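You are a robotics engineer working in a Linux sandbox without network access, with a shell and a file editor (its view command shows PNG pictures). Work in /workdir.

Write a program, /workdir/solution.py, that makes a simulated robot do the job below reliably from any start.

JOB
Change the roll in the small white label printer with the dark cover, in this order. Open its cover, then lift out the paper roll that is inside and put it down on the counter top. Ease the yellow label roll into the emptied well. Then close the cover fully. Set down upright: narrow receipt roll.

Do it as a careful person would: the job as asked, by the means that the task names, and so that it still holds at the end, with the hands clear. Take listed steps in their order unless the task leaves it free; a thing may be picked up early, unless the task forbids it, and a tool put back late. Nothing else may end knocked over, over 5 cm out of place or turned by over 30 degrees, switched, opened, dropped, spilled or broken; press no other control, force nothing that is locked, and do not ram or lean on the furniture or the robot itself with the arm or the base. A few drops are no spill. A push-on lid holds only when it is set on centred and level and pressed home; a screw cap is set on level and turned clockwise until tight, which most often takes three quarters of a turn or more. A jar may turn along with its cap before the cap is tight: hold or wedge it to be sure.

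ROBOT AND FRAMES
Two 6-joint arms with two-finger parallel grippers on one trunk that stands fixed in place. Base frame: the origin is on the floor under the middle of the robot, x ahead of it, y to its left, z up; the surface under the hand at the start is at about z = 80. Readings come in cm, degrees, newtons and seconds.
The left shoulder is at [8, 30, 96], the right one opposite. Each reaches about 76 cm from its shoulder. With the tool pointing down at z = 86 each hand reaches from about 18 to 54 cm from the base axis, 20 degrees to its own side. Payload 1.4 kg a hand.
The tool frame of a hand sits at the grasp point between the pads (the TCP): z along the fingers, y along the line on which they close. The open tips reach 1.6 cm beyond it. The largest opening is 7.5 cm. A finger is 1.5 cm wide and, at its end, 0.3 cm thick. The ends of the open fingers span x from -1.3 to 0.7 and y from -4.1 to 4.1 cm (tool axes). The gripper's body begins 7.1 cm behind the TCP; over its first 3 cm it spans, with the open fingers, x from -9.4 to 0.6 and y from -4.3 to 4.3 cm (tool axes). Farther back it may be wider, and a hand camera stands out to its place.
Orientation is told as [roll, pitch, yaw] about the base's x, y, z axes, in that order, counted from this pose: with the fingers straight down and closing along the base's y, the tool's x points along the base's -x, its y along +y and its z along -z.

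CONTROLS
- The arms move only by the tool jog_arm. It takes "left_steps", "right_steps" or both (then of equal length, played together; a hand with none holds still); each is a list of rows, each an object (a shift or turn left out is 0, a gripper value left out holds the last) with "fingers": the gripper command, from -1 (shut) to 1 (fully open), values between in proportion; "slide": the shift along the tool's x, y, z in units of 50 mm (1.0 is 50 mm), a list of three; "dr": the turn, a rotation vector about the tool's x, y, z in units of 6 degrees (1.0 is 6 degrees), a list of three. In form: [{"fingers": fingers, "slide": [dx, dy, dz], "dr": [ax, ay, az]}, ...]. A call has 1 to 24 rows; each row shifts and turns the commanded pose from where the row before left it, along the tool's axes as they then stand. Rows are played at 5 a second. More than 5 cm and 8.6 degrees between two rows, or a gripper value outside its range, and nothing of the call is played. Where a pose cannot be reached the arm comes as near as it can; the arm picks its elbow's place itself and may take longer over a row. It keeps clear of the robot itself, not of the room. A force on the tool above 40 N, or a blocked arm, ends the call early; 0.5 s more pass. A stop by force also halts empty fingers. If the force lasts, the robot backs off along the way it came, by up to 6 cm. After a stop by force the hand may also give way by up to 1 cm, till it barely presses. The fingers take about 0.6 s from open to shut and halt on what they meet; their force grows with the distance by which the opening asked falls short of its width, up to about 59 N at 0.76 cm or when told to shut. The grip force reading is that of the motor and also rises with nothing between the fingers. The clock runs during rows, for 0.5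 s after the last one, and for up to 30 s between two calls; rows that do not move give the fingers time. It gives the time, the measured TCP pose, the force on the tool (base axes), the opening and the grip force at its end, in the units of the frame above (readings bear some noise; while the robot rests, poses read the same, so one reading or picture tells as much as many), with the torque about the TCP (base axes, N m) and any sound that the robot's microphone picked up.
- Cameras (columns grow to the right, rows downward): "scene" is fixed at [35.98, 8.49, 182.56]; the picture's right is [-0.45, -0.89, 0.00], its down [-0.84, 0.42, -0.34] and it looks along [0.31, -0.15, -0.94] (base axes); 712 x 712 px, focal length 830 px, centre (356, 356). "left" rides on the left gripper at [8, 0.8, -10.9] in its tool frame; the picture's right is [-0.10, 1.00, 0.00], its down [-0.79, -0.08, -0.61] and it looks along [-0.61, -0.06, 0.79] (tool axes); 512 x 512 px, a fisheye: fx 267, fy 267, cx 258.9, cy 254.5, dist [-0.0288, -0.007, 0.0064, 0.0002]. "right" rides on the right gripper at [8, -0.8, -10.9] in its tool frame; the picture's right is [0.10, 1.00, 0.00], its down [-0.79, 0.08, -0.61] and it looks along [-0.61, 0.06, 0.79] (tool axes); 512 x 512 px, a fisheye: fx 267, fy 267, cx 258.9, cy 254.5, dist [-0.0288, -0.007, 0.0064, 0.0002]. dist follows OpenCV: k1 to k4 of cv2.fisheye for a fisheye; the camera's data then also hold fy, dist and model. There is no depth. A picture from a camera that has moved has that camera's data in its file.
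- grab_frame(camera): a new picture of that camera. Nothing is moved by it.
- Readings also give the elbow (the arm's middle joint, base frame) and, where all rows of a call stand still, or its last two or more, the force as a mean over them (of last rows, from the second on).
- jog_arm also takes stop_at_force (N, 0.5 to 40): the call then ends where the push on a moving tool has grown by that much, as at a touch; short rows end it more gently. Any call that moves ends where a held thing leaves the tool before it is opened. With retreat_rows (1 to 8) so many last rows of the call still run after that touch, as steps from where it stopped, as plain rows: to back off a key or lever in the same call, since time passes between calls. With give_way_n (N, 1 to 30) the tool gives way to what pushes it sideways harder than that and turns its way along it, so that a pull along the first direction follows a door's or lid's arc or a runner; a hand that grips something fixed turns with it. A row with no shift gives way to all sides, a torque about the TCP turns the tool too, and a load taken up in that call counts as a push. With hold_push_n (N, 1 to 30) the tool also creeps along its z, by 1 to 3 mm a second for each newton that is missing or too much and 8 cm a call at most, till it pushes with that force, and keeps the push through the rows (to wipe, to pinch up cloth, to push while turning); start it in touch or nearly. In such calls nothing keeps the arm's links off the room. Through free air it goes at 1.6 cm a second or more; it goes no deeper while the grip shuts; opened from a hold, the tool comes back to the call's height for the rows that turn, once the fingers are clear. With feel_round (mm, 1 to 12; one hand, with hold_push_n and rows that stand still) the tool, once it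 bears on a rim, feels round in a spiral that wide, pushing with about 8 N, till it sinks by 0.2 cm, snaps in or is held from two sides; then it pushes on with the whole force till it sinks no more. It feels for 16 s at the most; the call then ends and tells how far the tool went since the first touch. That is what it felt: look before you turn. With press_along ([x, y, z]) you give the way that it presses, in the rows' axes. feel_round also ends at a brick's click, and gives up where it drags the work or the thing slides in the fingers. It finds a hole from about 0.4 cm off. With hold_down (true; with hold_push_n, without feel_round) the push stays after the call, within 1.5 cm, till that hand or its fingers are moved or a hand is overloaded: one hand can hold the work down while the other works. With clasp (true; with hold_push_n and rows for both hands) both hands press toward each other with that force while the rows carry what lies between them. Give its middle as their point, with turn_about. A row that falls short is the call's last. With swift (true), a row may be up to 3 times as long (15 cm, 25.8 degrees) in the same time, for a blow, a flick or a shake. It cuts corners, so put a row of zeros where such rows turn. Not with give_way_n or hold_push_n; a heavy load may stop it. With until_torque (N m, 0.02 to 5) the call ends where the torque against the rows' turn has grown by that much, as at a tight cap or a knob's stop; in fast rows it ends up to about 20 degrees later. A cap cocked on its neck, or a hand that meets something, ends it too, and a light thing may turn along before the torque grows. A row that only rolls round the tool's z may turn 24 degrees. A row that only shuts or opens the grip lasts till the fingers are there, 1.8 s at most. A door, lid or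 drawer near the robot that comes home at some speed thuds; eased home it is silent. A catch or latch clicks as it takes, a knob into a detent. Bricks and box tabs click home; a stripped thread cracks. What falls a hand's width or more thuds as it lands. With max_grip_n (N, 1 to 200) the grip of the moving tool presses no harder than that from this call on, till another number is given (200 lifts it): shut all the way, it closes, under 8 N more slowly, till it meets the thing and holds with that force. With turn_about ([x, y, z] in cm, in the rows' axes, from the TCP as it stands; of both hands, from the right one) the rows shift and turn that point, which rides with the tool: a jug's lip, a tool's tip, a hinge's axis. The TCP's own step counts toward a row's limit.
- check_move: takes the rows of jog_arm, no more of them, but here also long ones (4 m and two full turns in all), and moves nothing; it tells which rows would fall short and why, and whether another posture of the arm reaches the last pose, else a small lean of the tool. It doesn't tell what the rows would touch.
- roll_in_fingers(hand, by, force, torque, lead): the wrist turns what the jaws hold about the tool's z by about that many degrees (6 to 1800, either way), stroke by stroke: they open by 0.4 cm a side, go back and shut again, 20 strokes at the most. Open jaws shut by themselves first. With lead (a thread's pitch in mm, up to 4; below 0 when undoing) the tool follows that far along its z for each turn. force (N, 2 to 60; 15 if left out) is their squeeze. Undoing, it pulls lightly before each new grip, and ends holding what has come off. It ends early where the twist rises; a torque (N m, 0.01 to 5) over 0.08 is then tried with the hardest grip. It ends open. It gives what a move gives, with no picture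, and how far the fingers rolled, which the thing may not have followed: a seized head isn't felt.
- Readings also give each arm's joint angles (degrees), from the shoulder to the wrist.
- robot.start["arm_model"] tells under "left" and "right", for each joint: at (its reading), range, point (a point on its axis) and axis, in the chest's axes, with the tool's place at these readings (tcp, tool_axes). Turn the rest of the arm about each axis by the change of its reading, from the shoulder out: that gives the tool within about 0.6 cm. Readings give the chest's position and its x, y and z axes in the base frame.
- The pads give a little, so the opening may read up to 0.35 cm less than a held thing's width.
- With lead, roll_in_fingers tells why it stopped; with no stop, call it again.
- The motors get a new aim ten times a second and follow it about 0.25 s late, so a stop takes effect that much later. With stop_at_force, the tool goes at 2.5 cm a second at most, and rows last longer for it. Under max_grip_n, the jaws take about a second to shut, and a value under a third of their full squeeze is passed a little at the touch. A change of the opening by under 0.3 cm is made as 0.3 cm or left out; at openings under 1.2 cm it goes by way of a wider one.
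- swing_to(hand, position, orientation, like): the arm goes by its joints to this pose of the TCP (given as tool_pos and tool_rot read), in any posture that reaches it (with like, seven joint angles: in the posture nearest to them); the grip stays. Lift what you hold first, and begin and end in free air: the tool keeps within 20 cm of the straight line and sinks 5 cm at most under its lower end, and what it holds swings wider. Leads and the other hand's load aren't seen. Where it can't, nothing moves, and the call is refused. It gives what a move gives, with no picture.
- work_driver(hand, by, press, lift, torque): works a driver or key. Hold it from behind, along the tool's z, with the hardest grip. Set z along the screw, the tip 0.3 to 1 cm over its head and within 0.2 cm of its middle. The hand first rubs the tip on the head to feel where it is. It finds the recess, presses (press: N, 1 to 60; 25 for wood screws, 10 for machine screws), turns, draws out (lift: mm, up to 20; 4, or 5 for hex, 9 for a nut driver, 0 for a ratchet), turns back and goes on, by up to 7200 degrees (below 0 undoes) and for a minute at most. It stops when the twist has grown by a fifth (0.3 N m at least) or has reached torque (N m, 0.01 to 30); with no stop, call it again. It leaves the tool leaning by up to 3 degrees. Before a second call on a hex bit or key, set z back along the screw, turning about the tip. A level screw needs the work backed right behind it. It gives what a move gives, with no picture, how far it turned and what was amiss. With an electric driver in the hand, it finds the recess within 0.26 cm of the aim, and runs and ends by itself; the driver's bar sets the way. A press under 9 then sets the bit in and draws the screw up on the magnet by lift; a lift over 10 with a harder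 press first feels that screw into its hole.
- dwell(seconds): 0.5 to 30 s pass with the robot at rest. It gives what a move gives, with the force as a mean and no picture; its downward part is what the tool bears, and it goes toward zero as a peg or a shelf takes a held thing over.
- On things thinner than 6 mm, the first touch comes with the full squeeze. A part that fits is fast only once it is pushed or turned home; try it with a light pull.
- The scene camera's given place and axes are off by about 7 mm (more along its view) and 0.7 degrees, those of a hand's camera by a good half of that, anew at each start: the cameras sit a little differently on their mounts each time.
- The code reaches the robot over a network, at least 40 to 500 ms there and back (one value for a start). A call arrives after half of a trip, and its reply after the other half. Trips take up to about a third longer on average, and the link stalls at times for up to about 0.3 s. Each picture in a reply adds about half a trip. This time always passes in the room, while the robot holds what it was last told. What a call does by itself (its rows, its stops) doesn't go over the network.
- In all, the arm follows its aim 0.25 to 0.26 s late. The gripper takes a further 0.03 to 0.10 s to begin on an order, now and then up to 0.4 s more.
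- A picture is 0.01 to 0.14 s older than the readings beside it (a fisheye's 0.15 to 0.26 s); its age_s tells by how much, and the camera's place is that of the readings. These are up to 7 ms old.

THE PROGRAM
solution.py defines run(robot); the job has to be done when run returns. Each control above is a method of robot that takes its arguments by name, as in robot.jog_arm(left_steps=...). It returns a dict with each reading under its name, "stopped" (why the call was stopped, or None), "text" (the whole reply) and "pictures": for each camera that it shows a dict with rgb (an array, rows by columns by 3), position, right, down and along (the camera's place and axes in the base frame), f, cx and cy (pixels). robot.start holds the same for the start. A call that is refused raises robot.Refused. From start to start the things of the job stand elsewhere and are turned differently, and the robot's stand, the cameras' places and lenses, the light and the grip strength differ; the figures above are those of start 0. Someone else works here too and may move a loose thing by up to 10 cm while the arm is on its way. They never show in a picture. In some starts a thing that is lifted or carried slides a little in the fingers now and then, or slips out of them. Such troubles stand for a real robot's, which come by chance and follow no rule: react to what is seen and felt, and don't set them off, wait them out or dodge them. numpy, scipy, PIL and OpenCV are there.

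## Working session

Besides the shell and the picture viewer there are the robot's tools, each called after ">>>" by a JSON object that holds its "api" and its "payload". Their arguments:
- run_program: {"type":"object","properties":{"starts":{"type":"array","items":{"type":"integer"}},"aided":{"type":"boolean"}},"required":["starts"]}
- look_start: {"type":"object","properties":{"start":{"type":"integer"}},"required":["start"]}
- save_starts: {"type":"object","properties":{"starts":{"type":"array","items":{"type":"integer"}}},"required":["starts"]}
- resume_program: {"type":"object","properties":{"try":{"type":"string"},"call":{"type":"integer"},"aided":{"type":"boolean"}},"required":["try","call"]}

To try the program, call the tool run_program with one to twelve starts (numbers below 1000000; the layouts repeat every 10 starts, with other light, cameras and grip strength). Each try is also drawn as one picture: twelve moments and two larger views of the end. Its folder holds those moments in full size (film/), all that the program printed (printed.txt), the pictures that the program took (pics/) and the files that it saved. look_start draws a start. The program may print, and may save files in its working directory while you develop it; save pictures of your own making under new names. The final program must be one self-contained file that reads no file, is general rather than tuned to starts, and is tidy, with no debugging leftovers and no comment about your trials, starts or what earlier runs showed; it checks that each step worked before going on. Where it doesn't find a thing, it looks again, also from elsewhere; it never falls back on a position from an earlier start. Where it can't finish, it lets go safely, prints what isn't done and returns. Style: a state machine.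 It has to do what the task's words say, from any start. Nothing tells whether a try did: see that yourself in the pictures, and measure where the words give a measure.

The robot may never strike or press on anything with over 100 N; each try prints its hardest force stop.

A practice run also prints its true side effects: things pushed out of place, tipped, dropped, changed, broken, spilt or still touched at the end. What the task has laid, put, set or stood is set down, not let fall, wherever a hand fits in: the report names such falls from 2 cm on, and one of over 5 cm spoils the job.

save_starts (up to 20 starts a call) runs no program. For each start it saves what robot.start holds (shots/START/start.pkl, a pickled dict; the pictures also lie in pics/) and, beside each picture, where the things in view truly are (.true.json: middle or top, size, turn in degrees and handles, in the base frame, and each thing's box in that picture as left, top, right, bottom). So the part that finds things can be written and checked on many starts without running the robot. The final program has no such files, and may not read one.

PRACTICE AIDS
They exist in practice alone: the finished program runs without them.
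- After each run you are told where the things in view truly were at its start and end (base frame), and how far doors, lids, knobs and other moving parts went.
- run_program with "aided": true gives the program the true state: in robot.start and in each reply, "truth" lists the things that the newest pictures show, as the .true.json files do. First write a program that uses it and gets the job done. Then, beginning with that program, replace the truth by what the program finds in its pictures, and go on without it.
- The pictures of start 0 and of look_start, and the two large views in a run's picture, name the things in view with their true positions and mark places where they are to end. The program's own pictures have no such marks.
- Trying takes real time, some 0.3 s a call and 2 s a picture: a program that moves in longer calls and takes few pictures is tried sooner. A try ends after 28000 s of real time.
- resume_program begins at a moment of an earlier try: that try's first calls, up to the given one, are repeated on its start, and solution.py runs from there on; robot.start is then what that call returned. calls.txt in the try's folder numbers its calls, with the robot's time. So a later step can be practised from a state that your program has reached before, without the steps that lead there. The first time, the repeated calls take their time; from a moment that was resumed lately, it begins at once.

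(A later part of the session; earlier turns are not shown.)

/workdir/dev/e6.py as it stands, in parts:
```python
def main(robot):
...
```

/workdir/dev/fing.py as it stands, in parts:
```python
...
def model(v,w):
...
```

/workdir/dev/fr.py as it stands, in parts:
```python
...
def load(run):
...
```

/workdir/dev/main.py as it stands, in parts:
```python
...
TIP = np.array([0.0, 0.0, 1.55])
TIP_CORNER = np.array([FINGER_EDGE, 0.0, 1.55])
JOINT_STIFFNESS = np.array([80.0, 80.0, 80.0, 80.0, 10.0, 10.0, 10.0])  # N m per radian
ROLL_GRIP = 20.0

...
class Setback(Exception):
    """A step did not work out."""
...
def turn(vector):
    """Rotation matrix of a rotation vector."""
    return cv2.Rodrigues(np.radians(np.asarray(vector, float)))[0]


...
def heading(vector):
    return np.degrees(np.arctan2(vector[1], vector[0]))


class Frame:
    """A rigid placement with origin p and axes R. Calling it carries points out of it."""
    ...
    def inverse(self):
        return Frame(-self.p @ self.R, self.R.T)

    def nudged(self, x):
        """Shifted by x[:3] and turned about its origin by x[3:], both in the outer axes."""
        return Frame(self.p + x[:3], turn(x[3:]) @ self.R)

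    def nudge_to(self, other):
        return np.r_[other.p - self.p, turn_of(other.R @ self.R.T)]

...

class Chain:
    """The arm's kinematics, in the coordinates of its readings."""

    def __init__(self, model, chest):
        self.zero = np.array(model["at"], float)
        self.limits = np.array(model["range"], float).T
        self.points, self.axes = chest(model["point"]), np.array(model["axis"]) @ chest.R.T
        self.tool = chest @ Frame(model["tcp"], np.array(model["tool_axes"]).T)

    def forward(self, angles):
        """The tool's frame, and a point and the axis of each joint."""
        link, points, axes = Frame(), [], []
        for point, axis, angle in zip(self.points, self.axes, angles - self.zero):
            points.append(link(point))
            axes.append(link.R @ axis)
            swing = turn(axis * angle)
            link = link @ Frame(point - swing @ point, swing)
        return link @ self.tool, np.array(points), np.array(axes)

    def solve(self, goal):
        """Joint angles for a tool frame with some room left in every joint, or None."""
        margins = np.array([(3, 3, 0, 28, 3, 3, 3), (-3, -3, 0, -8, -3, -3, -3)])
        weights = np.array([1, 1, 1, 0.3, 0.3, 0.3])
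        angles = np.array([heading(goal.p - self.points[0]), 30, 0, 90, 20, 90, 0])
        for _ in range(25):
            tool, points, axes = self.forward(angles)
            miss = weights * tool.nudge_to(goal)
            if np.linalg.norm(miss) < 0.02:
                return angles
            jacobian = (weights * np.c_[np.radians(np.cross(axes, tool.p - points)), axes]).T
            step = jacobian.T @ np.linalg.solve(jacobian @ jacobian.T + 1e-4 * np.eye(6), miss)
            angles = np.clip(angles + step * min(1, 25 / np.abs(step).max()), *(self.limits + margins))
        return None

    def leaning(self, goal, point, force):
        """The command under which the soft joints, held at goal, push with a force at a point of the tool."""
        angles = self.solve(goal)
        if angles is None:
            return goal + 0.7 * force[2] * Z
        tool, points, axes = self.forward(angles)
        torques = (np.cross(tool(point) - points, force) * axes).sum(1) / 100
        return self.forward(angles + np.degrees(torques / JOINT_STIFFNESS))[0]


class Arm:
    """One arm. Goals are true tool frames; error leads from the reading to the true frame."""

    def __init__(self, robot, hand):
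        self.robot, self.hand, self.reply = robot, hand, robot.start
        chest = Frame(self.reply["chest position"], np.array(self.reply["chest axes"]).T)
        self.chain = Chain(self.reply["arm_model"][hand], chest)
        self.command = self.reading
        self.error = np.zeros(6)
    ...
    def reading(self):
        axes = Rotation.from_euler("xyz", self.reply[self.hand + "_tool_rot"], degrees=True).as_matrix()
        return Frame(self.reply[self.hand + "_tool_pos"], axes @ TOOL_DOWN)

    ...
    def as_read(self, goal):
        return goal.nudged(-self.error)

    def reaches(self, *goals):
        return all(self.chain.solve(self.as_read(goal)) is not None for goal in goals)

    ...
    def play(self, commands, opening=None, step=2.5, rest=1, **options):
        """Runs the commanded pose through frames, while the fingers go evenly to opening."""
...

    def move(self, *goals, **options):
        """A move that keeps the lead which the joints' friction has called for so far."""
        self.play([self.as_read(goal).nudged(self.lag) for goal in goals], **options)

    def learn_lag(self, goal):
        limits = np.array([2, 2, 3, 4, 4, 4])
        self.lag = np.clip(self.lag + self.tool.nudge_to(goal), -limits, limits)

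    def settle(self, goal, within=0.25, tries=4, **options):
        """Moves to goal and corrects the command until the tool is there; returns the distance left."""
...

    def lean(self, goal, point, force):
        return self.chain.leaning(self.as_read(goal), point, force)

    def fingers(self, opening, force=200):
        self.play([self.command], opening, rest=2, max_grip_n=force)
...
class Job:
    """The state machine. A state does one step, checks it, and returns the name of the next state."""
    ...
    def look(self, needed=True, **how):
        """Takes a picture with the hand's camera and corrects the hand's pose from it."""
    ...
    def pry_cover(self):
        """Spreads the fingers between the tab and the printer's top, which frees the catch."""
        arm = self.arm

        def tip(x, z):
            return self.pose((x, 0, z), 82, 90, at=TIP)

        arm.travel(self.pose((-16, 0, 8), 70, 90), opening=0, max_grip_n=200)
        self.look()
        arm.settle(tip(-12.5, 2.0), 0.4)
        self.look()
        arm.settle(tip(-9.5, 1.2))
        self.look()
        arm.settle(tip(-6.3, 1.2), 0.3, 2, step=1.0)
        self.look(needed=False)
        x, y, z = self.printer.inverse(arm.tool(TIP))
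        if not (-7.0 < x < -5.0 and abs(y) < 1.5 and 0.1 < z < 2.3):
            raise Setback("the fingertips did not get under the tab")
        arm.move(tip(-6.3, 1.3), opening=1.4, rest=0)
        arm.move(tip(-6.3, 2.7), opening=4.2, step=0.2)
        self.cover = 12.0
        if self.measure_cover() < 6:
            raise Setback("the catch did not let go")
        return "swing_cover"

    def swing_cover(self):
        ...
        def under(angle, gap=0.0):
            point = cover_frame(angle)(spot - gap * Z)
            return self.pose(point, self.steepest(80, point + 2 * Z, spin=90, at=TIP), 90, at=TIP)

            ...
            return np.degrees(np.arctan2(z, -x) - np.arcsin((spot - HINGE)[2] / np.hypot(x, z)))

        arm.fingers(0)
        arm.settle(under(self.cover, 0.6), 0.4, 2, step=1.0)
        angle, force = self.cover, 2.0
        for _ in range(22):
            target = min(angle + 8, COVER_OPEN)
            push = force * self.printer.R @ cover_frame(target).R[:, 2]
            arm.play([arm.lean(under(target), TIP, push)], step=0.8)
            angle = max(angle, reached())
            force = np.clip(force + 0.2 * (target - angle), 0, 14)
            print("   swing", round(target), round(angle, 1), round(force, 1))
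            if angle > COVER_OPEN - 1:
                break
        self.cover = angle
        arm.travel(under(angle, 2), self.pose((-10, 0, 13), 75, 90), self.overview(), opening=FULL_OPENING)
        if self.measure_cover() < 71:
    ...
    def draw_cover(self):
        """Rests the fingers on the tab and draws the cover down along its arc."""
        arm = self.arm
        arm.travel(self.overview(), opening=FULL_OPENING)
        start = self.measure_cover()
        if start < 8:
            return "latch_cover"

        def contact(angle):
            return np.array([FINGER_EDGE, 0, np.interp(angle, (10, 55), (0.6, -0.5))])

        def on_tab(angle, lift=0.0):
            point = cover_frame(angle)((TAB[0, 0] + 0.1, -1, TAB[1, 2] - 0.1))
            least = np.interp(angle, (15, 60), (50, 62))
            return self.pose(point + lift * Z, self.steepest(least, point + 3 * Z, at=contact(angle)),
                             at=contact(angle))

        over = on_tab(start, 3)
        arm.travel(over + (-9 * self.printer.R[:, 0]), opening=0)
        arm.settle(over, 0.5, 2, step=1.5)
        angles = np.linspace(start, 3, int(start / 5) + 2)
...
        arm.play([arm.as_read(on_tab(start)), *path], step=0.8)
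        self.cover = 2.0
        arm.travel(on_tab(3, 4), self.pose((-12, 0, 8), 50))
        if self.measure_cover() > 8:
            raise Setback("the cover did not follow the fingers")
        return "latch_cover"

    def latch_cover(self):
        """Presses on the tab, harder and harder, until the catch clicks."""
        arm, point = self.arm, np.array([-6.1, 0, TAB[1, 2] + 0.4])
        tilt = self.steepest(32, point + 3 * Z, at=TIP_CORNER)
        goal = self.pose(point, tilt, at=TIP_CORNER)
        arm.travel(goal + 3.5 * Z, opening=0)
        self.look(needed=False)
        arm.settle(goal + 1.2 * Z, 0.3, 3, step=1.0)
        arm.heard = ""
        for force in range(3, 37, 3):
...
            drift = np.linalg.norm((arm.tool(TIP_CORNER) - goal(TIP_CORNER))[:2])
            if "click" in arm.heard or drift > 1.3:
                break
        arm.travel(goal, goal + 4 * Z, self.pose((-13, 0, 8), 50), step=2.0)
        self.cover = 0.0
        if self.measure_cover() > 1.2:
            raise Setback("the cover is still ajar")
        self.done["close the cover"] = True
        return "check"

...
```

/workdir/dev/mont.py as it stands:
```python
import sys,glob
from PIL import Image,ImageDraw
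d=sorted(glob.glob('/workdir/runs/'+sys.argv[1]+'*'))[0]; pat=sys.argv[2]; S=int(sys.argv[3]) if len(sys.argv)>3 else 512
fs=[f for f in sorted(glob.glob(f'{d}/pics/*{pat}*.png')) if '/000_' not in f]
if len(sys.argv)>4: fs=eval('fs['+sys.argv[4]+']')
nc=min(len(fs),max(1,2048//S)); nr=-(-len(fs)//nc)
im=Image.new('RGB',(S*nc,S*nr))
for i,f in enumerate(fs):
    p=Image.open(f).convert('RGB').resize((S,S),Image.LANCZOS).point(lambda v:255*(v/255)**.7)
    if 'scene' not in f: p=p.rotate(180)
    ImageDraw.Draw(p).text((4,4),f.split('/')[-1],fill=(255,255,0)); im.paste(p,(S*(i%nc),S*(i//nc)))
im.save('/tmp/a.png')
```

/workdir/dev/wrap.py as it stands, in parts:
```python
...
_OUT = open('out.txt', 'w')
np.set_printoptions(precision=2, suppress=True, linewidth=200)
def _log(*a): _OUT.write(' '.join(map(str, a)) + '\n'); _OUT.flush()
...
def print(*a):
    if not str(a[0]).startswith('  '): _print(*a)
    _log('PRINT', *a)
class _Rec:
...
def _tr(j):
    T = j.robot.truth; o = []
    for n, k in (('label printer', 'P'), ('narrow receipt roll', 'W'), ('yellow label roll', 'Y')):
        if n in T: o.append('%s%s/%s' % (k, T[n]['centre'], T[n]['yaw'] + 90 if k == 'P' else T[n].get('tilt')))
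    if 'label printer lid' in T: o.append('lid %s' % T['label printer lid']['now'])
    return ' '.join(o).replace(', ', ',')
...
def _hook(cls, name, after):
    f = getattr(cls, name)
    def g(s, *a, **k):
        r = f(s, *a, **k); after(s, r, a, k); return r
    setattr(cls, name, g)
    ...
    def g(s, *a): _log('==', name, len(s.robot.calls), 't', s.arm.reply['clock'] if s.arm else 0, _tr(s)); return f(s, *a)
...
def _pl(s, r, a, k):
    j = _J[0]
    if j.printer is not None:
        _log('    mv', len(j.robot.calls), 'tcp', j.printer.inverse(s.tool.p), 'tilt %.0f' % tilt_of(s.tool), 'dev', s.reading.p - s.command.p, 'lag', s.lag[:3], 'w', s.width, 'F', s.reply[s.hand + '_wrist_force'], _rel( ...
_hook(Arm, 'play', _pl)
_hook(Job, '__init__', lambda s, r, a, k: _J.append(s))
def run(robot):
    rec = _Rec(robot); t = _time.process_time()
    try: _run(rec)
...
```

```bash
cd /workdir && python - <<'E'
s=open('dev/main.py').read()
old=s[s.index('class Chain:'):s.index('class Arm:')]
new='''class Chain:
    """The arm's kinematics, in the coordinates of its readings."""

    WEIGHTS = np.array([1, 1, 1, 0.3, 0.3, 0.3])

    def __init__(self, model, chest):
        movable = np.ptp(model["range"], axis=1) > 0
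        self.zero, limits, points, axes = (np.array(model[k], float)[movable] for k in ("at", "range", "point", "axis"))
        self.limits = limits.T + [(3, 3, 28, 3, 3, 3), (-3, -3, -8, -3, -3, -3)]
        self.points, self.axes = chest(points), axes @ chest.R.T
        self.tool = chest @ Frame(model["tcp"], np.array(model["tool_axes"]).T)

    def forward(self, angles):
        """The tool's frame, and a point and the axis of each joint."""
        link, points, axes = Frame(), [], []
        for point, axis, angle in zip(self.points, self.axes, angles - self.zero):
            points.append(link(point))
            axes.append(link.R @ axis)
            swing = turn(axis * angle)
            link = link @ Frame(point - swing @ point, swing)
        return link @ self.tool, np.array(points), np.array(axes)

    def joint_step(self, angles, nudge):
        """The joint motion that nudges the tool."""
        tool, points, axes = self.forward(angles)
        jacobian = (self.WEIGHTS * np.c_[np.radians(np.cross(axes, tool.p - points)), axes]).T
        return jacobian.T @ np.linalg.solve(jacobian @ jacobian.T + 1e-4 * np.eye(6), self.WEIGHTS * nudge)

    def solve(self, goal):
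        """Joint angles for a tool frame with some room left in every joint, and whether they reach it."""
        angles = np.array([heading(goal.p - self.points[0]), 30, 90, 20, 90, 0])
        for _ in range(20):
            miss = self.forward(angles)[0].nudge_to(goal)
            if np.linalg.norm(self.WEIGHTS * miss) < 0.02:
                return angles, True
            step = self.joint_step(angles, miss)
            angles = np.clip(angles + step * min(1, 25 / np.abs(step).max()), *self.limits)
        return angles, False

    def command(self, start, goal, force, point):
        """The command that brings the soft, sticky joints from start to goal, to push there with a tool point."""
        angles, _ = self.solve(goal)
        tool, points, axes = self.forward(angles)
        lead = JOINT_SLACK * np.clip(self.joint_step(angles, start.nudge_to(goal)) / 0.3, -1, 1)
        torques = (np.cross(tool(point) - points, force) * axes).sum(1) / 100
        return self.forward(angles + lead + np.degrees(torques / JOINT_STIFFNESS))[0] @ tool.inverse @ goal


'''
s=s.replace(old,new)
s=s.replace("JOINT_STIFFNESS = np.array([80.0, 80.0, 80.0, 80.0, 10.0, 10.0, 10.0])  # N m per radian\n","JOINT_STIFFNESS = np.array([80.0, 80.0, 80.0, 10.0, 10.0, 10.0])  # N m per radian\nJOINT_SLACK = np.array([0.15, 0.55, 0.35, 0.65, 0.25, 0.2])  # by how much friction makes each joint trail\n")
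s=s.replace("self.chain.solve(self.as_read(goal)) is not None for","self.chain.solve(self.as_read(goal))[1] for")
old=s[s.index('    def move(self, *goals'):s.index('    def learn_lag')]
new='''    def move(self, *goals, forces=None, point=TIP, **options):
        """A move that keeps the lag learnt so far; at each goal the tool point pushes with its force."""
        frames = [self.reading] + [self.as_read(goal) for goal in goals]
        forces = np.zeros((len(goals), 3)) if forces is None else forces
        self.play([self.chain.command(start, goal, force, point).nudged(self.lag)
                   for start, goal, force in zip(frames, frames[1:], forces)], **options)

'''
s=s.replace(old,new)
s=s.replace('''    def lean(self, goal, point, force):
        return self.chain.leaning(self.as_read(goal), point, force)

''','')
s=s.replace("arm.play([arm.lean(under(target), TIP, push)], step=0.8)","arm.move(under(target), forces=[push], step=0.8)")
s=s.replace('''        path = [arm.lean(on_tab(a), contact(a), -Z * np.interp(a, (25, 50, 68), (1.2, 2.2, 4))) for a in angles]
        arm.play([arm.as_read(on_tab(start)), *path], step=0.8)
''','''        forces = np.outer([0, *np.interp(angles, (25, 50, 68), (1.0, 1.8, 3.4))], -Z)
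        arm.move(on_tab(start), *map(on_tab, angles), forces=forces, point=TIP_CORNER, step=0.8)
''')
s=s.replace("arm.play([arm.lean(goal, TIP_CORNER, -Z * force)], step=0.7, rest=0)","arm.move(goal, forces=[-Z * force], point=TIP_CORNER, step=0.7, rest=0)")
old=s[s.index('        arm.settle(tip(-12.5, 2.0), 0.4)'):s.index('        self.cover = 12.0')]
new='''        arm.settle(tip(-12.5, 2.2), 0.5, 1)
        self.look()
        arm.settle(tip(-8.6, 1.7), 0.4, 2, step=1.5)
        self.look()
        arm.move(tip(-8.2, 0.9), tip(-6.3, 0.8), step=0.8)
        self.look()
        x, y, z = self.printer.inverse(arm.tool(TIP))
        if not (-7.1 < x < -5.0 and abs(y) < 1.5 and 0 < z < 2.2):
            raise Setback("the fingertips did not get under the tab")
        arm.move(tip(-6.3, 1.3), opening=1.4, rest=0)
        arm.move(tip(-6.2, 2.6), opening=4.2, step=0.2)
'''
s=s.replace(old,new)
open('dev/main.py','w').write(s)
w=open('dev/wrap.py').read()
w=w.replace("'dev', s.reading.p - s.command.p,","'miss', _G[0].p - s.tool.p if _G else '', 'dev', s.reading.p - s.command.p,")
w=w.replace("_hook(Arm, 'play', _pl)","""_hook(Arm, 'play', _pl)
_G = []; _mv = Arm.move
def _mv2(s, *g, **k): _G[:] = g[-1:]; return _mv(s, *g, **k)
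Arm.move = _mv2""")
w=w.replace("np.set_printoptions(precision=2, suppress=True, linewidth=200)","np.set_printoptions(precision=2, suppress=True, linewidth=200, formatter={'float': lambda v: '%.1f' % v})")
w=w.replace("'w', s.width, 'F', s.reply[s.hand + '_wrist_force'],","'w', s.width, 'F', np.round(s.reply[s.hand + '_wrist_force']).astype(int),")
open('dev/wrap.py','w').write(w)
E
cat dev/main.py dev/wrap.py > solution.py
```

```text
(no output)
```

>>> {"api": "run_program", "payload": {"starts": [0], "aided": true}}

```text
start 0: the program ran to its end; ended at 159 s after 87 calls; force stops 0; side effects: none; picture: runs/013_start0/film.png
truly, at the start (base frame, cm): label printer lid middle [65.6, -15.6, 92.2], turned to -0.0 degrees (shut 0.0, open 79.0); narrow receipt roll middle [67.0, -15.6, 88.2], turned 90.0 degrees; sales counter top top [59.5, 25.0, 80.0], turned -90.0 degrees; yellow label roll middle [38.4, -23.1, 82.2], turned -30.0 degrees; label printer well top [67.0, -15.6, 86.0], turned -90.0 degrees; bundle of void invoices middle [38.5, 37.0, 80.3], turned -90.0 degrees; label printer print key middle [60.8, -26.4, 91.7], slid to -0.0 (shut 0.0, open 0.4); label printer middle [67.0, -20.0, 85.5], turned -90.0 degrees; fresh ribbon cassette middle [35.5, -59.0, 81.4], turned -90.0 degrees; label printer power switch middle [72.5, -27.9, 91.5], turned to -7.0 degrees (shut -7.0, open 7.0); banknote counter start key middle [64.3, 52.6, 95.7], slid to -0.0 (shut 0.0, open 0.4); wad of banknotes middle [37.5, 63.0, 80.5], turned -90.0 degrees; uv note checker power switch middle [74.7, 28.0, 94.5], turned to -7.0 degrees (shut -7.0, open 7.0); uv note checker middle [71.8, 35.0, 87.0], turned -90.0 degrees; receipt printer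 lid middle [71.1, 11.9, 90.2], turned to -0.0 degrees (shut 0.0, open 79.0); dot matrix invoice printer lid middle [70.8, -52.8, 95.0], turned to -0.0 degrees (shut 0.0, open 79.0)
truly, at the end (base frame, cm): label printer lid middle [72.9, -15.5, 98.7], turned to 88.0 degrees (shut 0.0, open 79.0); narrow receipt roll middle [47.9, -5.4, 82.2], turned 121.0 degrees; sales counter top top [59.5, 25.0, 80.0], turned -90.0 degrees; yellow label roll middle [67.3, -15.5, 88.2], turned -35.0 degrees; label printer well top [67.0, -15.6, 86.0], turned -90.0 degrees; bundle of void invoices middle [38.5, 37.0, 80.3], turned -90.0 degrees; label printer print key middle [60.9, -26.4, 91.8], slid to -0.0 (shut 0.0, open 0.4); label printer middle [67.0, -20.0, 85.5], turned -90.0 degrees; label printer power switch middle [72.6, -27.9, 91.5], turned to -7.0 degrees (shut -7.0, open 7.0); receipt printer print key middle [67.3, 2.1, 89.7], slid to -0.0 (shut 0.0, open 0.4); receipt printer power switch middle [77.0, 0.6, 89.5], turned to -7.0 degrees (shut -7.0, open 7.0); receipt printer middle [72.5, 8.0, 84.5], turned -90.0 degrees; label printer cord middle [84.6, -26.3, 83.7]; receipt printer lid middle [71.1, 11.9, 90.2], turned to -0.0 degrees (shut 0.0, open 79.0); banknote counter start key middle [64.3, 52.6, 95.7], slid to -0.0 (shut 0.0, open 0.4); wad of banknotes middle [37.5, 63.0, 80.5], turned -90.0 degrees
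truly, parts that move: label printer lid turns from 0 (shut) to 79 (open) degrees: -0 at the start, -0 to 88 on the way, 88 at the end; label printer print key slides from 0 (shut) to 4 (open) mm: -0 at the start, -0 to -0 on the way, -0 at the end; label printer power switch turns from -7 (shut) to 7 (open) degrees: -7 at the start, -7 to -7 on the way, -7 at the end; banknote counter start key slides from 0 (shut) to 4 (open) mm: -0 at the start, -0 to -0 on the way, -0 at the end; uv note checker power switch turns from -7 (shut) to 7 (open) degrees: -7 at the start, -7 to -7 on the way, -7 at the end; receipt printer lid turns from 0 (shut) to 79 (open) degrees: -0 at the start, -0 to -0 on the way, -0 at the end; dot matrix invoice printer lid turns from 0 (shut) to 79 (open) degrees: -0 at the start, -0 to -0 on the way, -0 at the end; receipt printer print key slides from 0 (shut) to 4 (open) mm: -0 at the start, -0 to -0 on the way, -0 at the end
draw_cover: the cover can't be made out
Not done: close the cover
```

```bash
cd /workdir && cat runs/013_start0/out.txt | cut -c1-175
```

```text
== survey 0 t 0 P[67.0,-20.0,85.5]/0.0 W[67.0,-15.6,88.2]/0 Y[38.4,-23.1,82.2]/0 lid -0.0
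  spot 0 yellow roll scene True 1.00/60 [-28.5 -7.7 -8.9] up true [-28.6 -7.6 -8.8] tilt 0
    mv 1 tcp [-26.7 -15.0 4.6] tilt 1 miss [0.2 0.0 -0.1] dev [-0.1 -0.0 -0.4] lag [0.0 0.0 0.0] w 7.49 F [-1 -1 -3] 
    mv 2 tcp [-15.9 -1.8 13.9] tilt 45 miss [-0.1 -0.2 0.1] dev [0.0 0.1 -0.4] lag [0.0 0.0 0.0] w 7.49 F [ 1  0 -1] 
  track 3 True 0.98/228 [-0.8 0.1 -0.4 0.8 1.8 -1.5]
  track 4 True 0.98/228 [-0.9 0.1 -0.4 0.9 1.8 -1.5]
== pry_cover 4 t 4.6 P[67.0,-20.0,85.5]/0.0 W[67.0,-15.6,88.2]/0 Y[38.4,-23.1,82.2]/0 lid -0.0
    mv 5 tcp [-16.0 -0.1 8.0] tilt 70 miss [-0.0 0.1 -0.0] dev [0.1 -0.1 0.4] lag [0.0 0.0 0.0] w 0.0 F [-1  0  3] 
  track 6 True 0.88/129 [-0.5 -0.1 -0.6 1.4 1.7 -0.5]
    mv 7 tcp [-13.8 0.1 2.9] tilt 83 miss [-0.2 -0.1 -0.5] dev [0.1 0.0 0.5] lag [0.0 0.0 0.0] w 0.0 F [-1  0  3] 
    mv 8 tcp [-14.3 -0.2 1.7] tilt 81 miss [0.3 0.2 0.7] dev [0.1 0.0 0.4] lag [-0.2 -0.1 -0.5] w 0.0 F [0 0 2] 
  track 9 True 0.89/98 [-0.3 0.1 -0.7 1.7 1.4 -0.0]
    mv 10 tcp [-10.5 -0.2 1.2] tilt 81 miss [0.3 0.2 0.7] dev [-0.2 0.0 0.4] lag [-0.2 -0.1 -0.5] w 0.0 F [-4  0  2] 
    mv 11 tcp [-9.9 0.0 2.2] tilt 83 miss [-0.3 -0.0 -0.3] dev [-0.0 -0.1 -0.4] lag [0.1 0.0 0.2] w 0.0 F [-1  0  1] 
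  track 12 True 0.87/88 [-0.4 0.0 -0.6 1.6 1.6 -0.0]
    mv 13 tcp [-7.7 -0.1 1.0] tilt 82 miss [-0.1 0.1 0.0] dev [-0.1 -0.0 0.3] lag [0.1 0.0 0.2] w 0.0 F [-4  0  2] 
  track 14 True 0.90/84 [-0.4 -0.0 -0.7 2.2 1.5 0.6]
    mv 15 tcp [-7.8 0.1 1.3] tilt 82 miss [-0.1 -0.1 0.2] dev [0.1 0.0 -0.5] lag [0.1 0.0 0.2] w 1.4 F [ 4  0 -5] 
    mv 16 tcp [-7.7 -0.1 2.6] tilt 82 miss [-0.0 0.1 0.2] dev [-0.2 -0.1 -0.8] lag [0.1 0.0 0.2] w 4.13 F [ 0  0 -2] 
  track 17 True 0.93/87 [-0.5 0.0 -0.6 2.1 1.8 0.5]
  cover 11.5 0.49/28 P[67.0,-20.0,85.5]/0.0 W[67.0,-15.6,88.2]/0 Y[38.4,-23.1,82.2]/0 lid 11.1
== swing_cover 17 t 25.6 P[67.0,-20.0,85.5]/0.0 W[67.0,-15.6,88.2]/0 Y[38.4,-23.1,82.2]/0 lid 11.1
    mv 18 tcp [-7.9 -0.0 2.7] tilt 81 miss [0.1 0.0 0.2] dev [-0.2 -0.1 -0.8] lag [0.1 0.0 0.2] w 0.0 F [ 1  1 -2] 
    mv 19 tcp [-7.7 0.1 4.4] tilt 80 miss [0.1 -0.1 0.2] dev [-0.3 0.1 -0.8] lag [0.1 0.0 0.2] w 0.0 F [ 0  0 -4] 
    mv 20 tcp [-7.1 -0.1 5.8] tilt 78 miss [0.2 0.1 0.9] dev [-0.8 -0.1 -4.1] lag [0.1 0.0 0.2] w 0.0 F [-3  1 -5] 
PRINT    swing 19 14.8 2.9
    mv 21 tcp [-6.5 -0.1 7.1] tilt 80 miss [-0.0 0.1 0.3] dev [-0.6 -0.0 -4.6] lag [0.1 0.0 0.2] w 0.0 F [-2  0 -5] 
PRINT    swing 23 21.5 3.2
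    mv 22 tcp [-5.7 -0.1 8.2] tilt 80 miss [-0.0 0.1 0.4] dev [-0.6 0.1 -4.9] lag [0.1 0.0 0.2] w 0.0 F [-2  1 -6] 
PRINT    swing 29 27.9 3.5
    mv 23 tcp [-4.7 -0.1 9.3] tilt 80 miss [-0.0 0.1 0.3] dev [-0.7 0.2 -4.7] lag [0.1 0.0 0.2] w 0.0 F [-5 -1 -4] 
PRINT    swing 36 34.8 3.7
    mv 24 tcp [-3.5 -0.1 10.4] tilt 80 miss [-0.2 0.1 0.2] dev [-0.6 0.2 -3.8] lag [0.1 0.0 0.2] w 0.0 F [-6 -1 -2] 
PRINT    swing 43 42.8 3.7
    mv 25 tcp [-2.1 -0.1 11.6] tilt 80 miss [-0.1 0.1 -0.0] dev [-0.6 0.3 -3.2] lag [0.1 0.0 0.2] w 0.0 F [-6 -1 -2] 
PRINT    swing 51 51.3 3.6
    mv 26 tcp [-0.4 -0.2 12.4] tilt 80 miss [-0.2 0.2 -0.0] dev [-0.5 0.4 -2.6] lag [0.1 0.0 0.2] w 0.0 F [-7 -1 -2] 
PRINT    swing 59 60.1 3.5
    mv 27 tcp [1.3 -0.2 12.9] tilt 80 miss [-0.1 0.2 0.0] dev [-0.5 0.4 -1.9] lag [0.1 0.0 0.2] w 0.0 F [-8 -1 -2] 
PRINT    swing 68 68.5 3.4
    mv 28 tcp [2.9 -0.2 13.2] tilt 80 miss [-0.1 0.2 0.1] dev [-0.5 0.4 -1.2] lag [0.1 0.0 0.2] w 0.0 F [-12  -2  -1] 
PRINT    swing 76 76.3 3.3
    mv 29 tcp [-16.1 -2.1 13.7] tilt 44 miss [0.1 0.1 0.3] dev [-0.0 -0.1 0.0] lag [0.0 0.0 0.0] w 7.49 F [-2 -1 -2] 
  track 30 True 1.00/187 [-0.9 0.0 -0.3 1.2 1.5 -1.3]
  cover 71.3 0.73/48 P[67.0,-20.0,85.5]/0.0 W[67.0,-15.6,88.2]/0 Y[38.4,-23.1,82.2]/0 lid 76.8
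== take_old 30 t 51.0 P[67.0,-20.0,85.5]/0.0 W[67.0,-15.6,88.2]/0 Y[38.4,-23.1,82.2]/0 lid 76.8
    mv 31 tcp [-4.2 -0.1 8.9] tilt 45 miss [0.2 0.1 0.1] dev [-0.1 -0.0 0.4] lag [0.0 0.0 0.0] w 6.19 F [-14  -3  -5] 
  track 32 True 0.84/139 [-1.0 0.4 -0.3 1.5 1.5 -0.9]
  spot 32 old roll hand True 1.00/14 [0.2 0.0 -2.8] up true [0.0 -0.0 -2.8] tilt 0
    mv 33 tcp [-0.9 -0.1 5.3] tilt 45 miss [0.3 0.1 0.2] dev [-0.2 0.0 0.3] lag [0.0 0.0 0.0] w 6.19 F [7 2 3] 
  track 34 True 0.87/97 [-1.0 0.5 -0.4 1.3 1.9 -1.0]
  spot 34 old roll hand True 0.67/28 [0.1 0.0 -2.7] up true [0.0 -0.0 -2.8] tilt 0
    mv 35 tcp [0.2 0.1 3.0] tilt 45 miss [0.1 -0.1 -0.2] dev [-0.2 0.2 0.8] lag [0.0 0.0 0.0] w 6.19 F [1 1 1] 
    mv 36 tcp [0.9 0.2 2.1] tilt 48 miss [-0.6 -0.2 -1.5] dev [0.5 0.2 1.8] lag [0.0 0.0 0.0] w 5.88 F [3 2 5] 
    mv 37 tcp [0.3 -0.0 -2.7] tilt 44 miss [0.0 0.1 1.0] dev [0.5 0.2 1.3] lag [-0.6 -0.2 -1.5] w 5.21 F [-3  0  1] 
    mv 38 tcp [0.1 0.0 -2.5] tilt 44 miss [0.2 0.0 0.8] dev [0.5 0.2 -0.6] lag [-0.6 -0.2 -0.6] w 5.28 F [ 8  3 -1] 
    mv 39 tcp [0.1 0.0 -2.0] tilt 44 miss [0.2 0.0 0.2] dev [-0.1 0.1 -1.1] lag [-0.4 -0.1 0.2] w 5.28 F [4 2 0] 
    mv 40 tcp [-0.1 -0.1 -1.7] tilt 44 miss [0.4 0.2 -0.1] dev [-0.2 -0.0 -0.8] lag [-0.4 -0.1 0.2] w 4.34 F [ 3  0 -1] 
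    mv 41 tcp [-3.6 -0.2 6.5] tilt 43 miss [0.6 0.2 0.5] dev [-0.2 -0.1 -1.1] lag [-0.4 -0.1 0.2] w 4.34 F [6 2 1] true [-3.5 -0.6 5.5] tilt 1
== stand_old 41 t 72.3 P[67.0,-20.0,85.5]/0.0 W[63.5,-16.1,96.5]/1 Y[38.4,-23.1,82.2]/0 lid 83.1
    mv 42 tcp [-19.5 9.7 -1.8] tilt 44 miss [0.3 0.2 0.1] dev [-0.2 -0.4 0.4] lag [0.0 0.0 0.0] w 4.34 F [1 0 3] true [-19.5 8.9 -2.8] tilt 1
  track 43 True 0.80/90 [-0.9 -0.4 -0.8 0.5 0.4 -1.7]
    mv 44 tcp [-19.4 9.9 -6.3] tilt 44 miss [0.3 0.0 0.1] dev [-0.1 -0.2 0.4] lag [0.0 0.0 0.0] w 4.34 F [1 0 1] true [-19.5 9.9 -7.0] tilt 2
    mv 45 tcp [-19.0 9.9 -8.1] tilt 44 miss [-0.1 -0.0 -0.0] dev [-0.0 0.0 0.4] lag [0.3 0.0 0.1] w 4.34 F [0 0 1] true [-19.2 10.1 -8.7] tilt 2
    mv 46 tcp [-18.8 10.1 -8.1] tilt 45 miss [-0.3 -0.2 -0.6] dev [0.2 0.2 1.0] lag [0.3 0.0 0.1] w 4.34 F [0 0 3] true [-18.9 10.2 -8.7] tilt 1
    mv 47 tcp [-18.9 10.0 -8.0] tilt 44 miss [0.0 0.1 -0.1] dev [-0.2 -0.1 0.2] lag [0.3 0.0 0.1] w 4.34 F [-4 -2  0] true [-19.0 10.2 -8.7] tilt 2
    mv 48 tcp [-18.9 10.0 -8.1] tilt 44 miss [0.0 0.1 -0.0] dev [-0.2 -0.1 0.2] lag [0.3 0.0 0.1] w 7.49 F [-3 -1  0] 
    mv 49 tcp [-21.7 10.1 0.9] tilt 44 miss [-0.1 0.1 -0.0] dev [0.2 0.0 -0.1] lag [0.3 0.0 0.1] w 7.49 F [4 1 0] 
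  track 50 True 0.82/125 [-1.0 -0.4 -0.6 0.7 1.2 -1.6]
  spot 50 old roll hand True 0.62/37 [-18.8 10.3 -8.8] up true [-19.1 10.2 -8.8] tilt 0
== take_new 50 t 88.5 P[67.0,-20.0,85.5]/0.0 W[47.9,-5.4,82.2]/0 Y[38.4,-23.1,82.2]/0 lid 83.1
  track 51 True 0.77/118 [-1.1 -0.4 -0.4 0.7 2.0 -1.3]
  spot 51 yellow roll hand False 0.00/0 true [-28.6 -7.6 -8.8] tilt 0
  spot 52 yellow roll scene False 0.27/16 true [-28.6 -7.6 -8.8] tilt 0
    mv 53 tcp [-24.2 -0.0 6.8] tilt 20 miss [0.2 0.0 0.2] dev [-0.2 0.2 0.0] lag [0.0 0.0 0.0] w 7.49 F [-3 -1 -2] 
  track 54 True 0.87/126 [-0.9 -0.0 0.1 0.3 1.6 -1.5]
  spot 54 yellow roll hand True 0.77/46 [-28.5 -7.7 -8.8] up true [-28.6 -7.6 -8.8] tilt 0
    mv 55 tcp [-30.7 -8.4 1.5] tilt 45 miss [-0.1 0.3 -0.4] dev [-0.0 -0.3 0.2] lag [0.0 0.0 0.0] w 7.49 F [3 2 1] 
  track 56 True 0.72/135 [-0.8 0.0 -0.5 1.4 1.9 -0.9]
  spot 56 yellow roll hand True 0.95/57 [-22.5 -9.5 -8.8] up true [-22.8 -9.4 -8.8] tilt 0
    mv 57 tcp [-24.9 -9.7 -3.7] tilt 45 miss [0.1 -0.1 -0.1] dev [-0.5 0.2 0.1] lag [0.0 0.0 0.0] w 7.49 F [-3  1  0] 
  track 58 True 0.87/69 [-0.6 0.2 -0.5 1.8 1.7 -0.4]
  spot 58 yellow roll hand True 0.93/56 [-22.4 -9.5 -8.8] up true [-22.8 -9.4 -8.8] tilt 0
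    mv 59 tcp [-22.3 -9.5 -7.8] tilt 45 miss [0.1 -0.0 -0.0] dev [-0.5 0.1 0.0] lag [0.0 0.0 0.0] w 7.49 F [-2 -2  2] 
    mv 60 tcp [-22.1 -9.5 -7.8] tilt 45 miss [-0.1 0.0 -0.1] dev [-0.2 0.0 0.1] lag [0.0 0.0 0.0] w 4.23 F [-1  0  1] 
    mv 61 tcp [-22.7 -9.5 -2.3] tilt 44 miss [0.5 0.0 0.4] dev [-0.6 -0.0 -0.9] lag [0.0 0.0 0.0] w 4.23 F [ 0 -1 -4] true [-23.5 -9.6 -3.3] tilt 1
== load_new 61 t 107.7 P[67.0,-20.0,85.5]/0.0 W[47.9,-5.4,82.2]/0 Y[43.5,-25.2,87.7]/1 lid 83.1
    mv 62 tcp [-4.5 -0.0 8.2] tilt 44 miss [0.5 0.0 0.3] dev [-0.4 0.1 0.1] lag [0.0 0.0 0.0] w 4.23 F [-7 -3 -3] true [-5.3 0.2 7.1] tilt 1
  track 63 True 0.90/129 [-0.9 0.4 -0.4 1.3 1.7 -1.0]
    mv 64 tcp [-0.2 -0.1 4.5] tilt 44 miss [0.5 0.1 0.8] dev [-0.4 0.0 -0.3] lag [0.0 0.0 0.0] w 4.23 F [-9 -3 -3] true [-0.7 -0.0 3.3] tilt 2
    mv 65 tcp [0.3 0.1 4.1] tilt 44 miss [0.0 -0.1 1.2] dev [-0.4 0.0 -1.5] lag [0.5 0.1 0.8] w 4.23 F [10  2  0] true [-0.3 0.1 2.7] tilt 2
    mv 66 tcp [0.7 0.1 6.7] tilt 47 miss [-0.4 -0.1 -1.4] dev [-0.3 0.1 -1.1] lag [0.5 0.0 2.0] w 4.23 F [-2 -1 -2] true [0.1 0.2 5.4] tilt 2
  track 67 True 0.80/82 [-1.1 0.4 -0.6 1.5 1.9 -0.9]
    mv 68 tcp [0.7 0.2 4.9] tilt 46 miss [-0.4 -0.2 -0.8] dev [-0.3 0.1 -1.7] lag [0.5 0.0 2.0] w 4.23 F [9 2 1] true [0.4 0.1 3.7] tilt 1
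    mv 69 tcp [0.2 -0.0 4.3] tilt 45 miss [0.1 0.0 -0.2] dev [-0.3 0.0 -1.6] lag [0.1 -0.1 1.2] w 4.2 F [12  4  2] true [0.0 -0.0 3.2] tilt 0
    mv 70 tcp [0.2 -0.1 -0.2] tilt 45 miss [0.1 0.1 0.0] dev [-0.3 -0.0 -0.6] lag [0.1 -0.1 1.2] w 4.2 F [6 3 0] true [0.0 -0.0 -1.3] tilt 0
    mv 71 tcp [0.3 -0.1 -1.7] tilt 45 miss [0.1 0.1 -0.4] dev [-0.3 -0.1 -0.2] lag [0.2 -0.0 1.3] w 4.2 F [3 0 0] true [0.0 -0.0 -2.7] tilt 0
    mv 72 tcp [0.6 -0.1 -1.8] tilt 46 miss [-0.3 0.1 -0.9] dev [0.1 -0.1 0.3] lag [0.2 -0.0 1.3] w 4.2 F [0 1 2] true [0.4 0.1 -2.7] tilt 0
    mv 73 tcp [0.5 -0.1 -0.8] tilt 46 miss [0.2 0.0 -1.0] dev [-0.2 0.0 0.2] lag [0.2 -0.0 1.3] w 4.2 F [-7 -2 -2] true [0.2 0.1 -1.8] tilt 1
    mv 74 tcp [0.5 -0.1 -0.8] tilt 46 miss [0.2 0.0 -1.0] dev [-0.2 0.0 0.2] lag [0.2 -0.0 1.3] w 5.32 F [-6 -2  0] 
    mv 75 tcp [0.6 -0.0 3.4] tilt 46 miss [0.0 -0.0 -1.2] dev [-0.1 0.1 0.4] lag [0.2 -0.0 1.3] w 6.02 F [-8 -2 -3] 
    mv 76 tcp [0.5 -0.0 5.9] tilt 46 miss [-4.5 -0.0 3.1] dev [4.3 -0.1 -4.8] lag [0.2 -0.0 1.3] w 6.02 F [-7 -1 -1] 
  track 77 True 0.82/90 [-1.4 0.3 -0.8 1.3 2.2 -1.0]
  spot 77 yellow roll hand True 0.64/29 [0.3 0.0 -2.8] up true [0.2 0.1 -2.8] tilt 0
== draw_cover 77 t 133.5 P[67.0,-20.0,85.5]/0.0 W[47.9,-5.4,82.2]/0 Y[67.2,-15.5,88.2]/0 lid 83.1
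    mv 78 tcp [-11.2 -2.3 9.2] tilt 43 miss [-4.8 0.2 4.8] dev [5.2 -0.2 -4.9] lag [0.0 0.0 0.0] w 7.49 F [8 2 4] 
  track 79 True 1.00/187 [-1.1 0.1 -0.7 1.1 2.2 -1.3]
  cover 78.0 0.53/30 P[67.0,-20.0,85.5]/0.0 W[47.9,-5.4,82.2]/0 Y[67.2,-15.5,88.2]/0 lid 83.1
    mv 80 tcp [1.7 -0.9 12.7] tilt 72 miss [-4.5 -0.2 5.0] dev [4.2 0.1 -5.0] lag [0.0 0.0 0.0] w 0.0 F [-2 -1  1] 
    mv 81 tcp [9.1 -0.6 15.6] tilt 76 miss [-2.9 -0.5 2.1] dev [2.9 0.6 -1.5] lag [0.0 0.0 0.0] w 0.0 F [-6  0  3] 
    mv 82 tcp [6.4 -1.2 13.4] tilt 67 miss [-0.2 0.2 4.3] dev [2.5 0.3 -6.5] lag [-2.0 -0.5 2.1] w 0.0 F [10  4  4] 
    mv 83 tcp [6.9 -1.0 14.4] tilt 74 miss [-0.7 -0.0 3.3] dev [2.8 0.2 -6.9] lag [-2.0 -0.3 3.0] w 0.0 F [8 2 4] 
    mv 85 tcp [-7.1 -1.9 1.9] tilt 51 miss [-0.4 0.9 3.1] dev [2.7 -0.6 -5.7] lag [-2.0 -0.3 3.0] w 0.0 F [6 1 2] 
    mv 86 tcp [-9.2 -0.3 3.0] tilt 49 miss [-2.8 0.3 5.0] dev [2.8 -0.3 -5.5] lag [0.0 0.0 0.0] w 0.0 F [5 2 1] 
  track 87 True 0.98/126 [-0.9 0.1 -0.5 1.2 1.8 -1.3]
PRINT draw_cover: the cover can't be made out
== recover 87 t 158.2 P[67.0,-20.0,85.5]/0.0 W[47.9,-5.4,82.2]/0 Y[67.3,-15.5,88.2]/0 lid 88.0
== give_up 87 t 158.2 P[67.0,-20.0,85.5]/0.0 W[47.9,-5.4,82.2]/0 Y[67.3,-15.5,88.2]/0 lid 88.0
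PRINT Not done: close the cover
END P[67.0,-20.0,85.5]/0.0 W[47.9,-5.4,82.2]/0 Y[67.3,-15.5,88.2]/0 lid 88.0 cpu 4 calls 87
```

```bash
cd /workdir/dev && python - <<'E'
import pickle,json
st,calls=pickle.load(open('../runs/013_start0/rec.pkl','rb'))
for i in (31,33,35,36,37,38,41,62,64,65,66,68,69,75,76,78,80,81,82,83,84,85):
    n,k,r=calls[i-1]
    lid=[t['now'] for t in r['truth'] if t['name']=='label printer lid']
    print(i,len(k['right_steps']),r['right_joint angles'],lid,[l for l in r['text'].split('\n') if not l.startswith(('left_','right_','chest','clock','right joints'))])
print(calls[75][2]['text'][-900:]); print([k for k in calls[75][2]])
print([t for t in st['truth'] if t['name']=='label printer lid'])
print([t for t in calls[29][2]['truth'] if t['name']=='label printer lid'])
E
cd ..; python dev/mont.py 013 right 512 '7:10'; ls runs/013_start0/film
```

```text
31 7 [17.2, 43.3, 0.0, 49.3, 42.4, 101.8, 9.8] [76.8] []
33 3 [15.8, 53.7, 0.0, 38.9, 42.1, 101.1, 9.0] [76.8] []
35 4 [15.7, 55.9, 0.0, 40.3, 37.9, 101.1, 8.8] [76.8] []
36 5 [15.7, 54.5, 0.0, 46.2, 30.9, 101.4, 8.8] [78.0] []
37 9 [15.6, 56.5, 0.0, 51.6, 26.8, 100.9, 8.6] [83.1] []
38 2 [15.6, 56.3, 0.0, 51.5, 27.3, 100.8, 8.6] [83.1] []
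41 11 [16.6, 45.7, 0.0, 49.6, 40.8, 102.0, 9.6] [83.1] []
62 14 [17.7, 41.9, 0.0, 52.7, 41.1, 103.4, 10.5] [83.1] []
64 5 [15.6, 58.7, 0.0, 30.7, 46.4, 100.8, 8.8] [83.1] []
65 2 [15.7, 61.5, 0.0, 26.2, 47.8, 101.0, 8.7] [83.1] []
66 2 [15.7, 60.4, 0.0, 23.9, 48.1, 101.1, 9.0] [83.1] []
68 2 [15.8, 60.0, 0.0, 28.2, 44.8, 101.6, 9.0] [83.1] []
69 2 [15.7, 57.8, 0.0, 33.4, 42.6, 101.5, 8.6] [83.1] []
75 5 [15.6, 57.2, 0.0, 37.1, 38.8, 101.4, 8.7] [83.1] []
76 6 [15.6, 63.5, 0.0, 18.8, 51.1, 101.4, 8.7] [83.1] ['right hand out of reach, approached as far as the arm can: row 2 (row 2: the arm is stretched; short by 0.4 cm and 0.0 degrees)']
78 7 [16.6, 24.9, 0.0, 75.9, 35.3, 101.6, 9.2] [83.1] []
80 7 [16.0, 36.4, 0.0, 72.2, -2.9, 103.8, 2.3] [83.1] []
81 7 [14.2, 65.2, 0.0, 16.7, 19.8, 101.8, 1.7] [88.0] ['right hand out of reach, approached as far as the arm can: row 6 (row 6: the arm is stretched; short by 1.6 cm and 0.0 degrees)']
82 3 [14.3, 58.2, 0.0, 27.3, 25.7, 101.8, 2.0] [88.0] []
83 3 [14.5, 51.4, 0.0, 43.9, 8.9, 102.8, 1.9] [88.0] []
84 24 [15.4, 39.6, 0.0, 65.2, 15.4, 103.4, 5.9] [88.0] []
85 20 [16.8, 30.5, 0.0, 89.5, 8.1, 103.5, 8.4] [88.0] []
clock: 133.5
left_tool_pos: [39.78, 29.7, 88.57]
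left_tool_rot: [-0.4, -0.2, -0.6]
left_wrist_force: [0.0, 0.1, -0.4]
left_moment: [0.0, -0.01, -0.03]
left_gripper_width: 7.49
left_gripper_force: 0.1
left_joint angles: [0.4, 26.7, 0.0, 93.2, 59.9, 89.6, -0.3]
left_elbow: [19.81, 29.9, 119.6]
right_tool_pos: [67.78, -15.46, 97.49]
right_tool_rot: [-2.1, -47.6, 2.9]
right_wrist_force: [-6.9, -1.2, -0.8]
right_moment: [0.07, -0.13, 0.01]
right_gripper_width: 6.02
right_gripper_force: 0.0
right_joint angles: [15.6, 63.5, 0.0, 18.8, 51.1, 101.4, 8.7]
right_elbow: [30.7, -23.11, 107.79]
right hand out of reach, approached as far as the arm can: row 2 (row 2: the arm is stretched; short by 0.4 cm and 0.0 degrees)
right joints allow a turn about the tool's z of: [110.0, -130.0]
chest position: [0.0, -0.0, 96.02]
chest axes: [[1.0, 0.0, 0.0], [0.0, 1.0, 0.0], [0.0, 0.0, 1.0]]
['stopped', 'text', 'clock', 'left_tool_pos', 'left_tool_rot', 'left_wrist_force', 'left_moment', 'left_gripper_width', 'left_gripper_force', 'left_joint angles', 'left_elbow', 'right_tool_pos', 'right_tool_rot', 'right_wrist_force', 'right_moment', 'right_gripper_width', 'right_gripper_force', 'right_joint angles', 'right_elbow', 'right hand out of reach, approached as far as the arm can', "right joints allow a turn about the tool's z of", 'chest position', 'chest axes', 'truth', 'pictures']
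[{'name': 'label printer lid', 'centre': [65.6, -15.6, 92.2], 'handles': [[60.3, -15.6, 94.1]], 'moves': 'turns', 'axis': [0.0, 1.0, 0.0], 'pivot': [72.6, -15.5, 91.7], 'now': -0.0, 'shut_open': [0.0, 79.0]}]
[{'name': 'label printer lid', 'centre': [71.5, -15.5, 98.6], 'handles': [[72.1, -15.5, 104.2]], 'moves': 'turns', 'axis': [0.0, 1.0, 0.0], 'pivot': [72.6, -15.5, 91.7], 'now': 76.8, 'shut_open': [0.0, 79.0]}]
00_0s.png
01_11s.png
02_28s.png
03_41s.png
04_51s.png
05_72s.png
06_84s.png
07_96s.png
08_108s.png
09_120s.png
10_142s.png
11_159s.png
```

View /tmp/a.png

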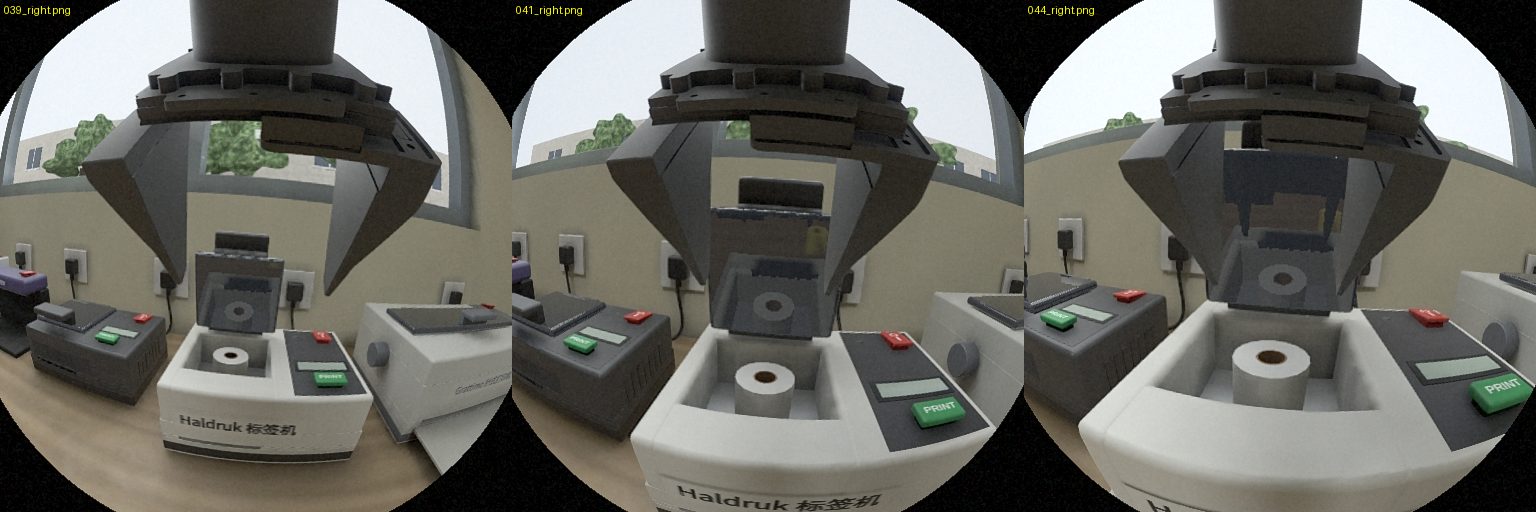

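```bash
cd /workdir && cat > /tmp/x.py <<'E'

COVER_OPEN = 100.0
_sw = Job.swing_cover
def _x(self):
    self.robot.grab_frame(camera="scene")
    m = self.arm.move
    def mv(*a, **k):
        m(*a, **k); _log(_tr(self))
        if k.get('forces') is not None and np.linalg.norm(k['forces']) > 8: raise Setback('stop')
    self.arm.move = mv
    _sw(self); return "finished"
Job.swing_cover = _x
E
cat dev/main.py dev/wrap.py /tmp/x.py > solution.py
```

```text
(no output)
```

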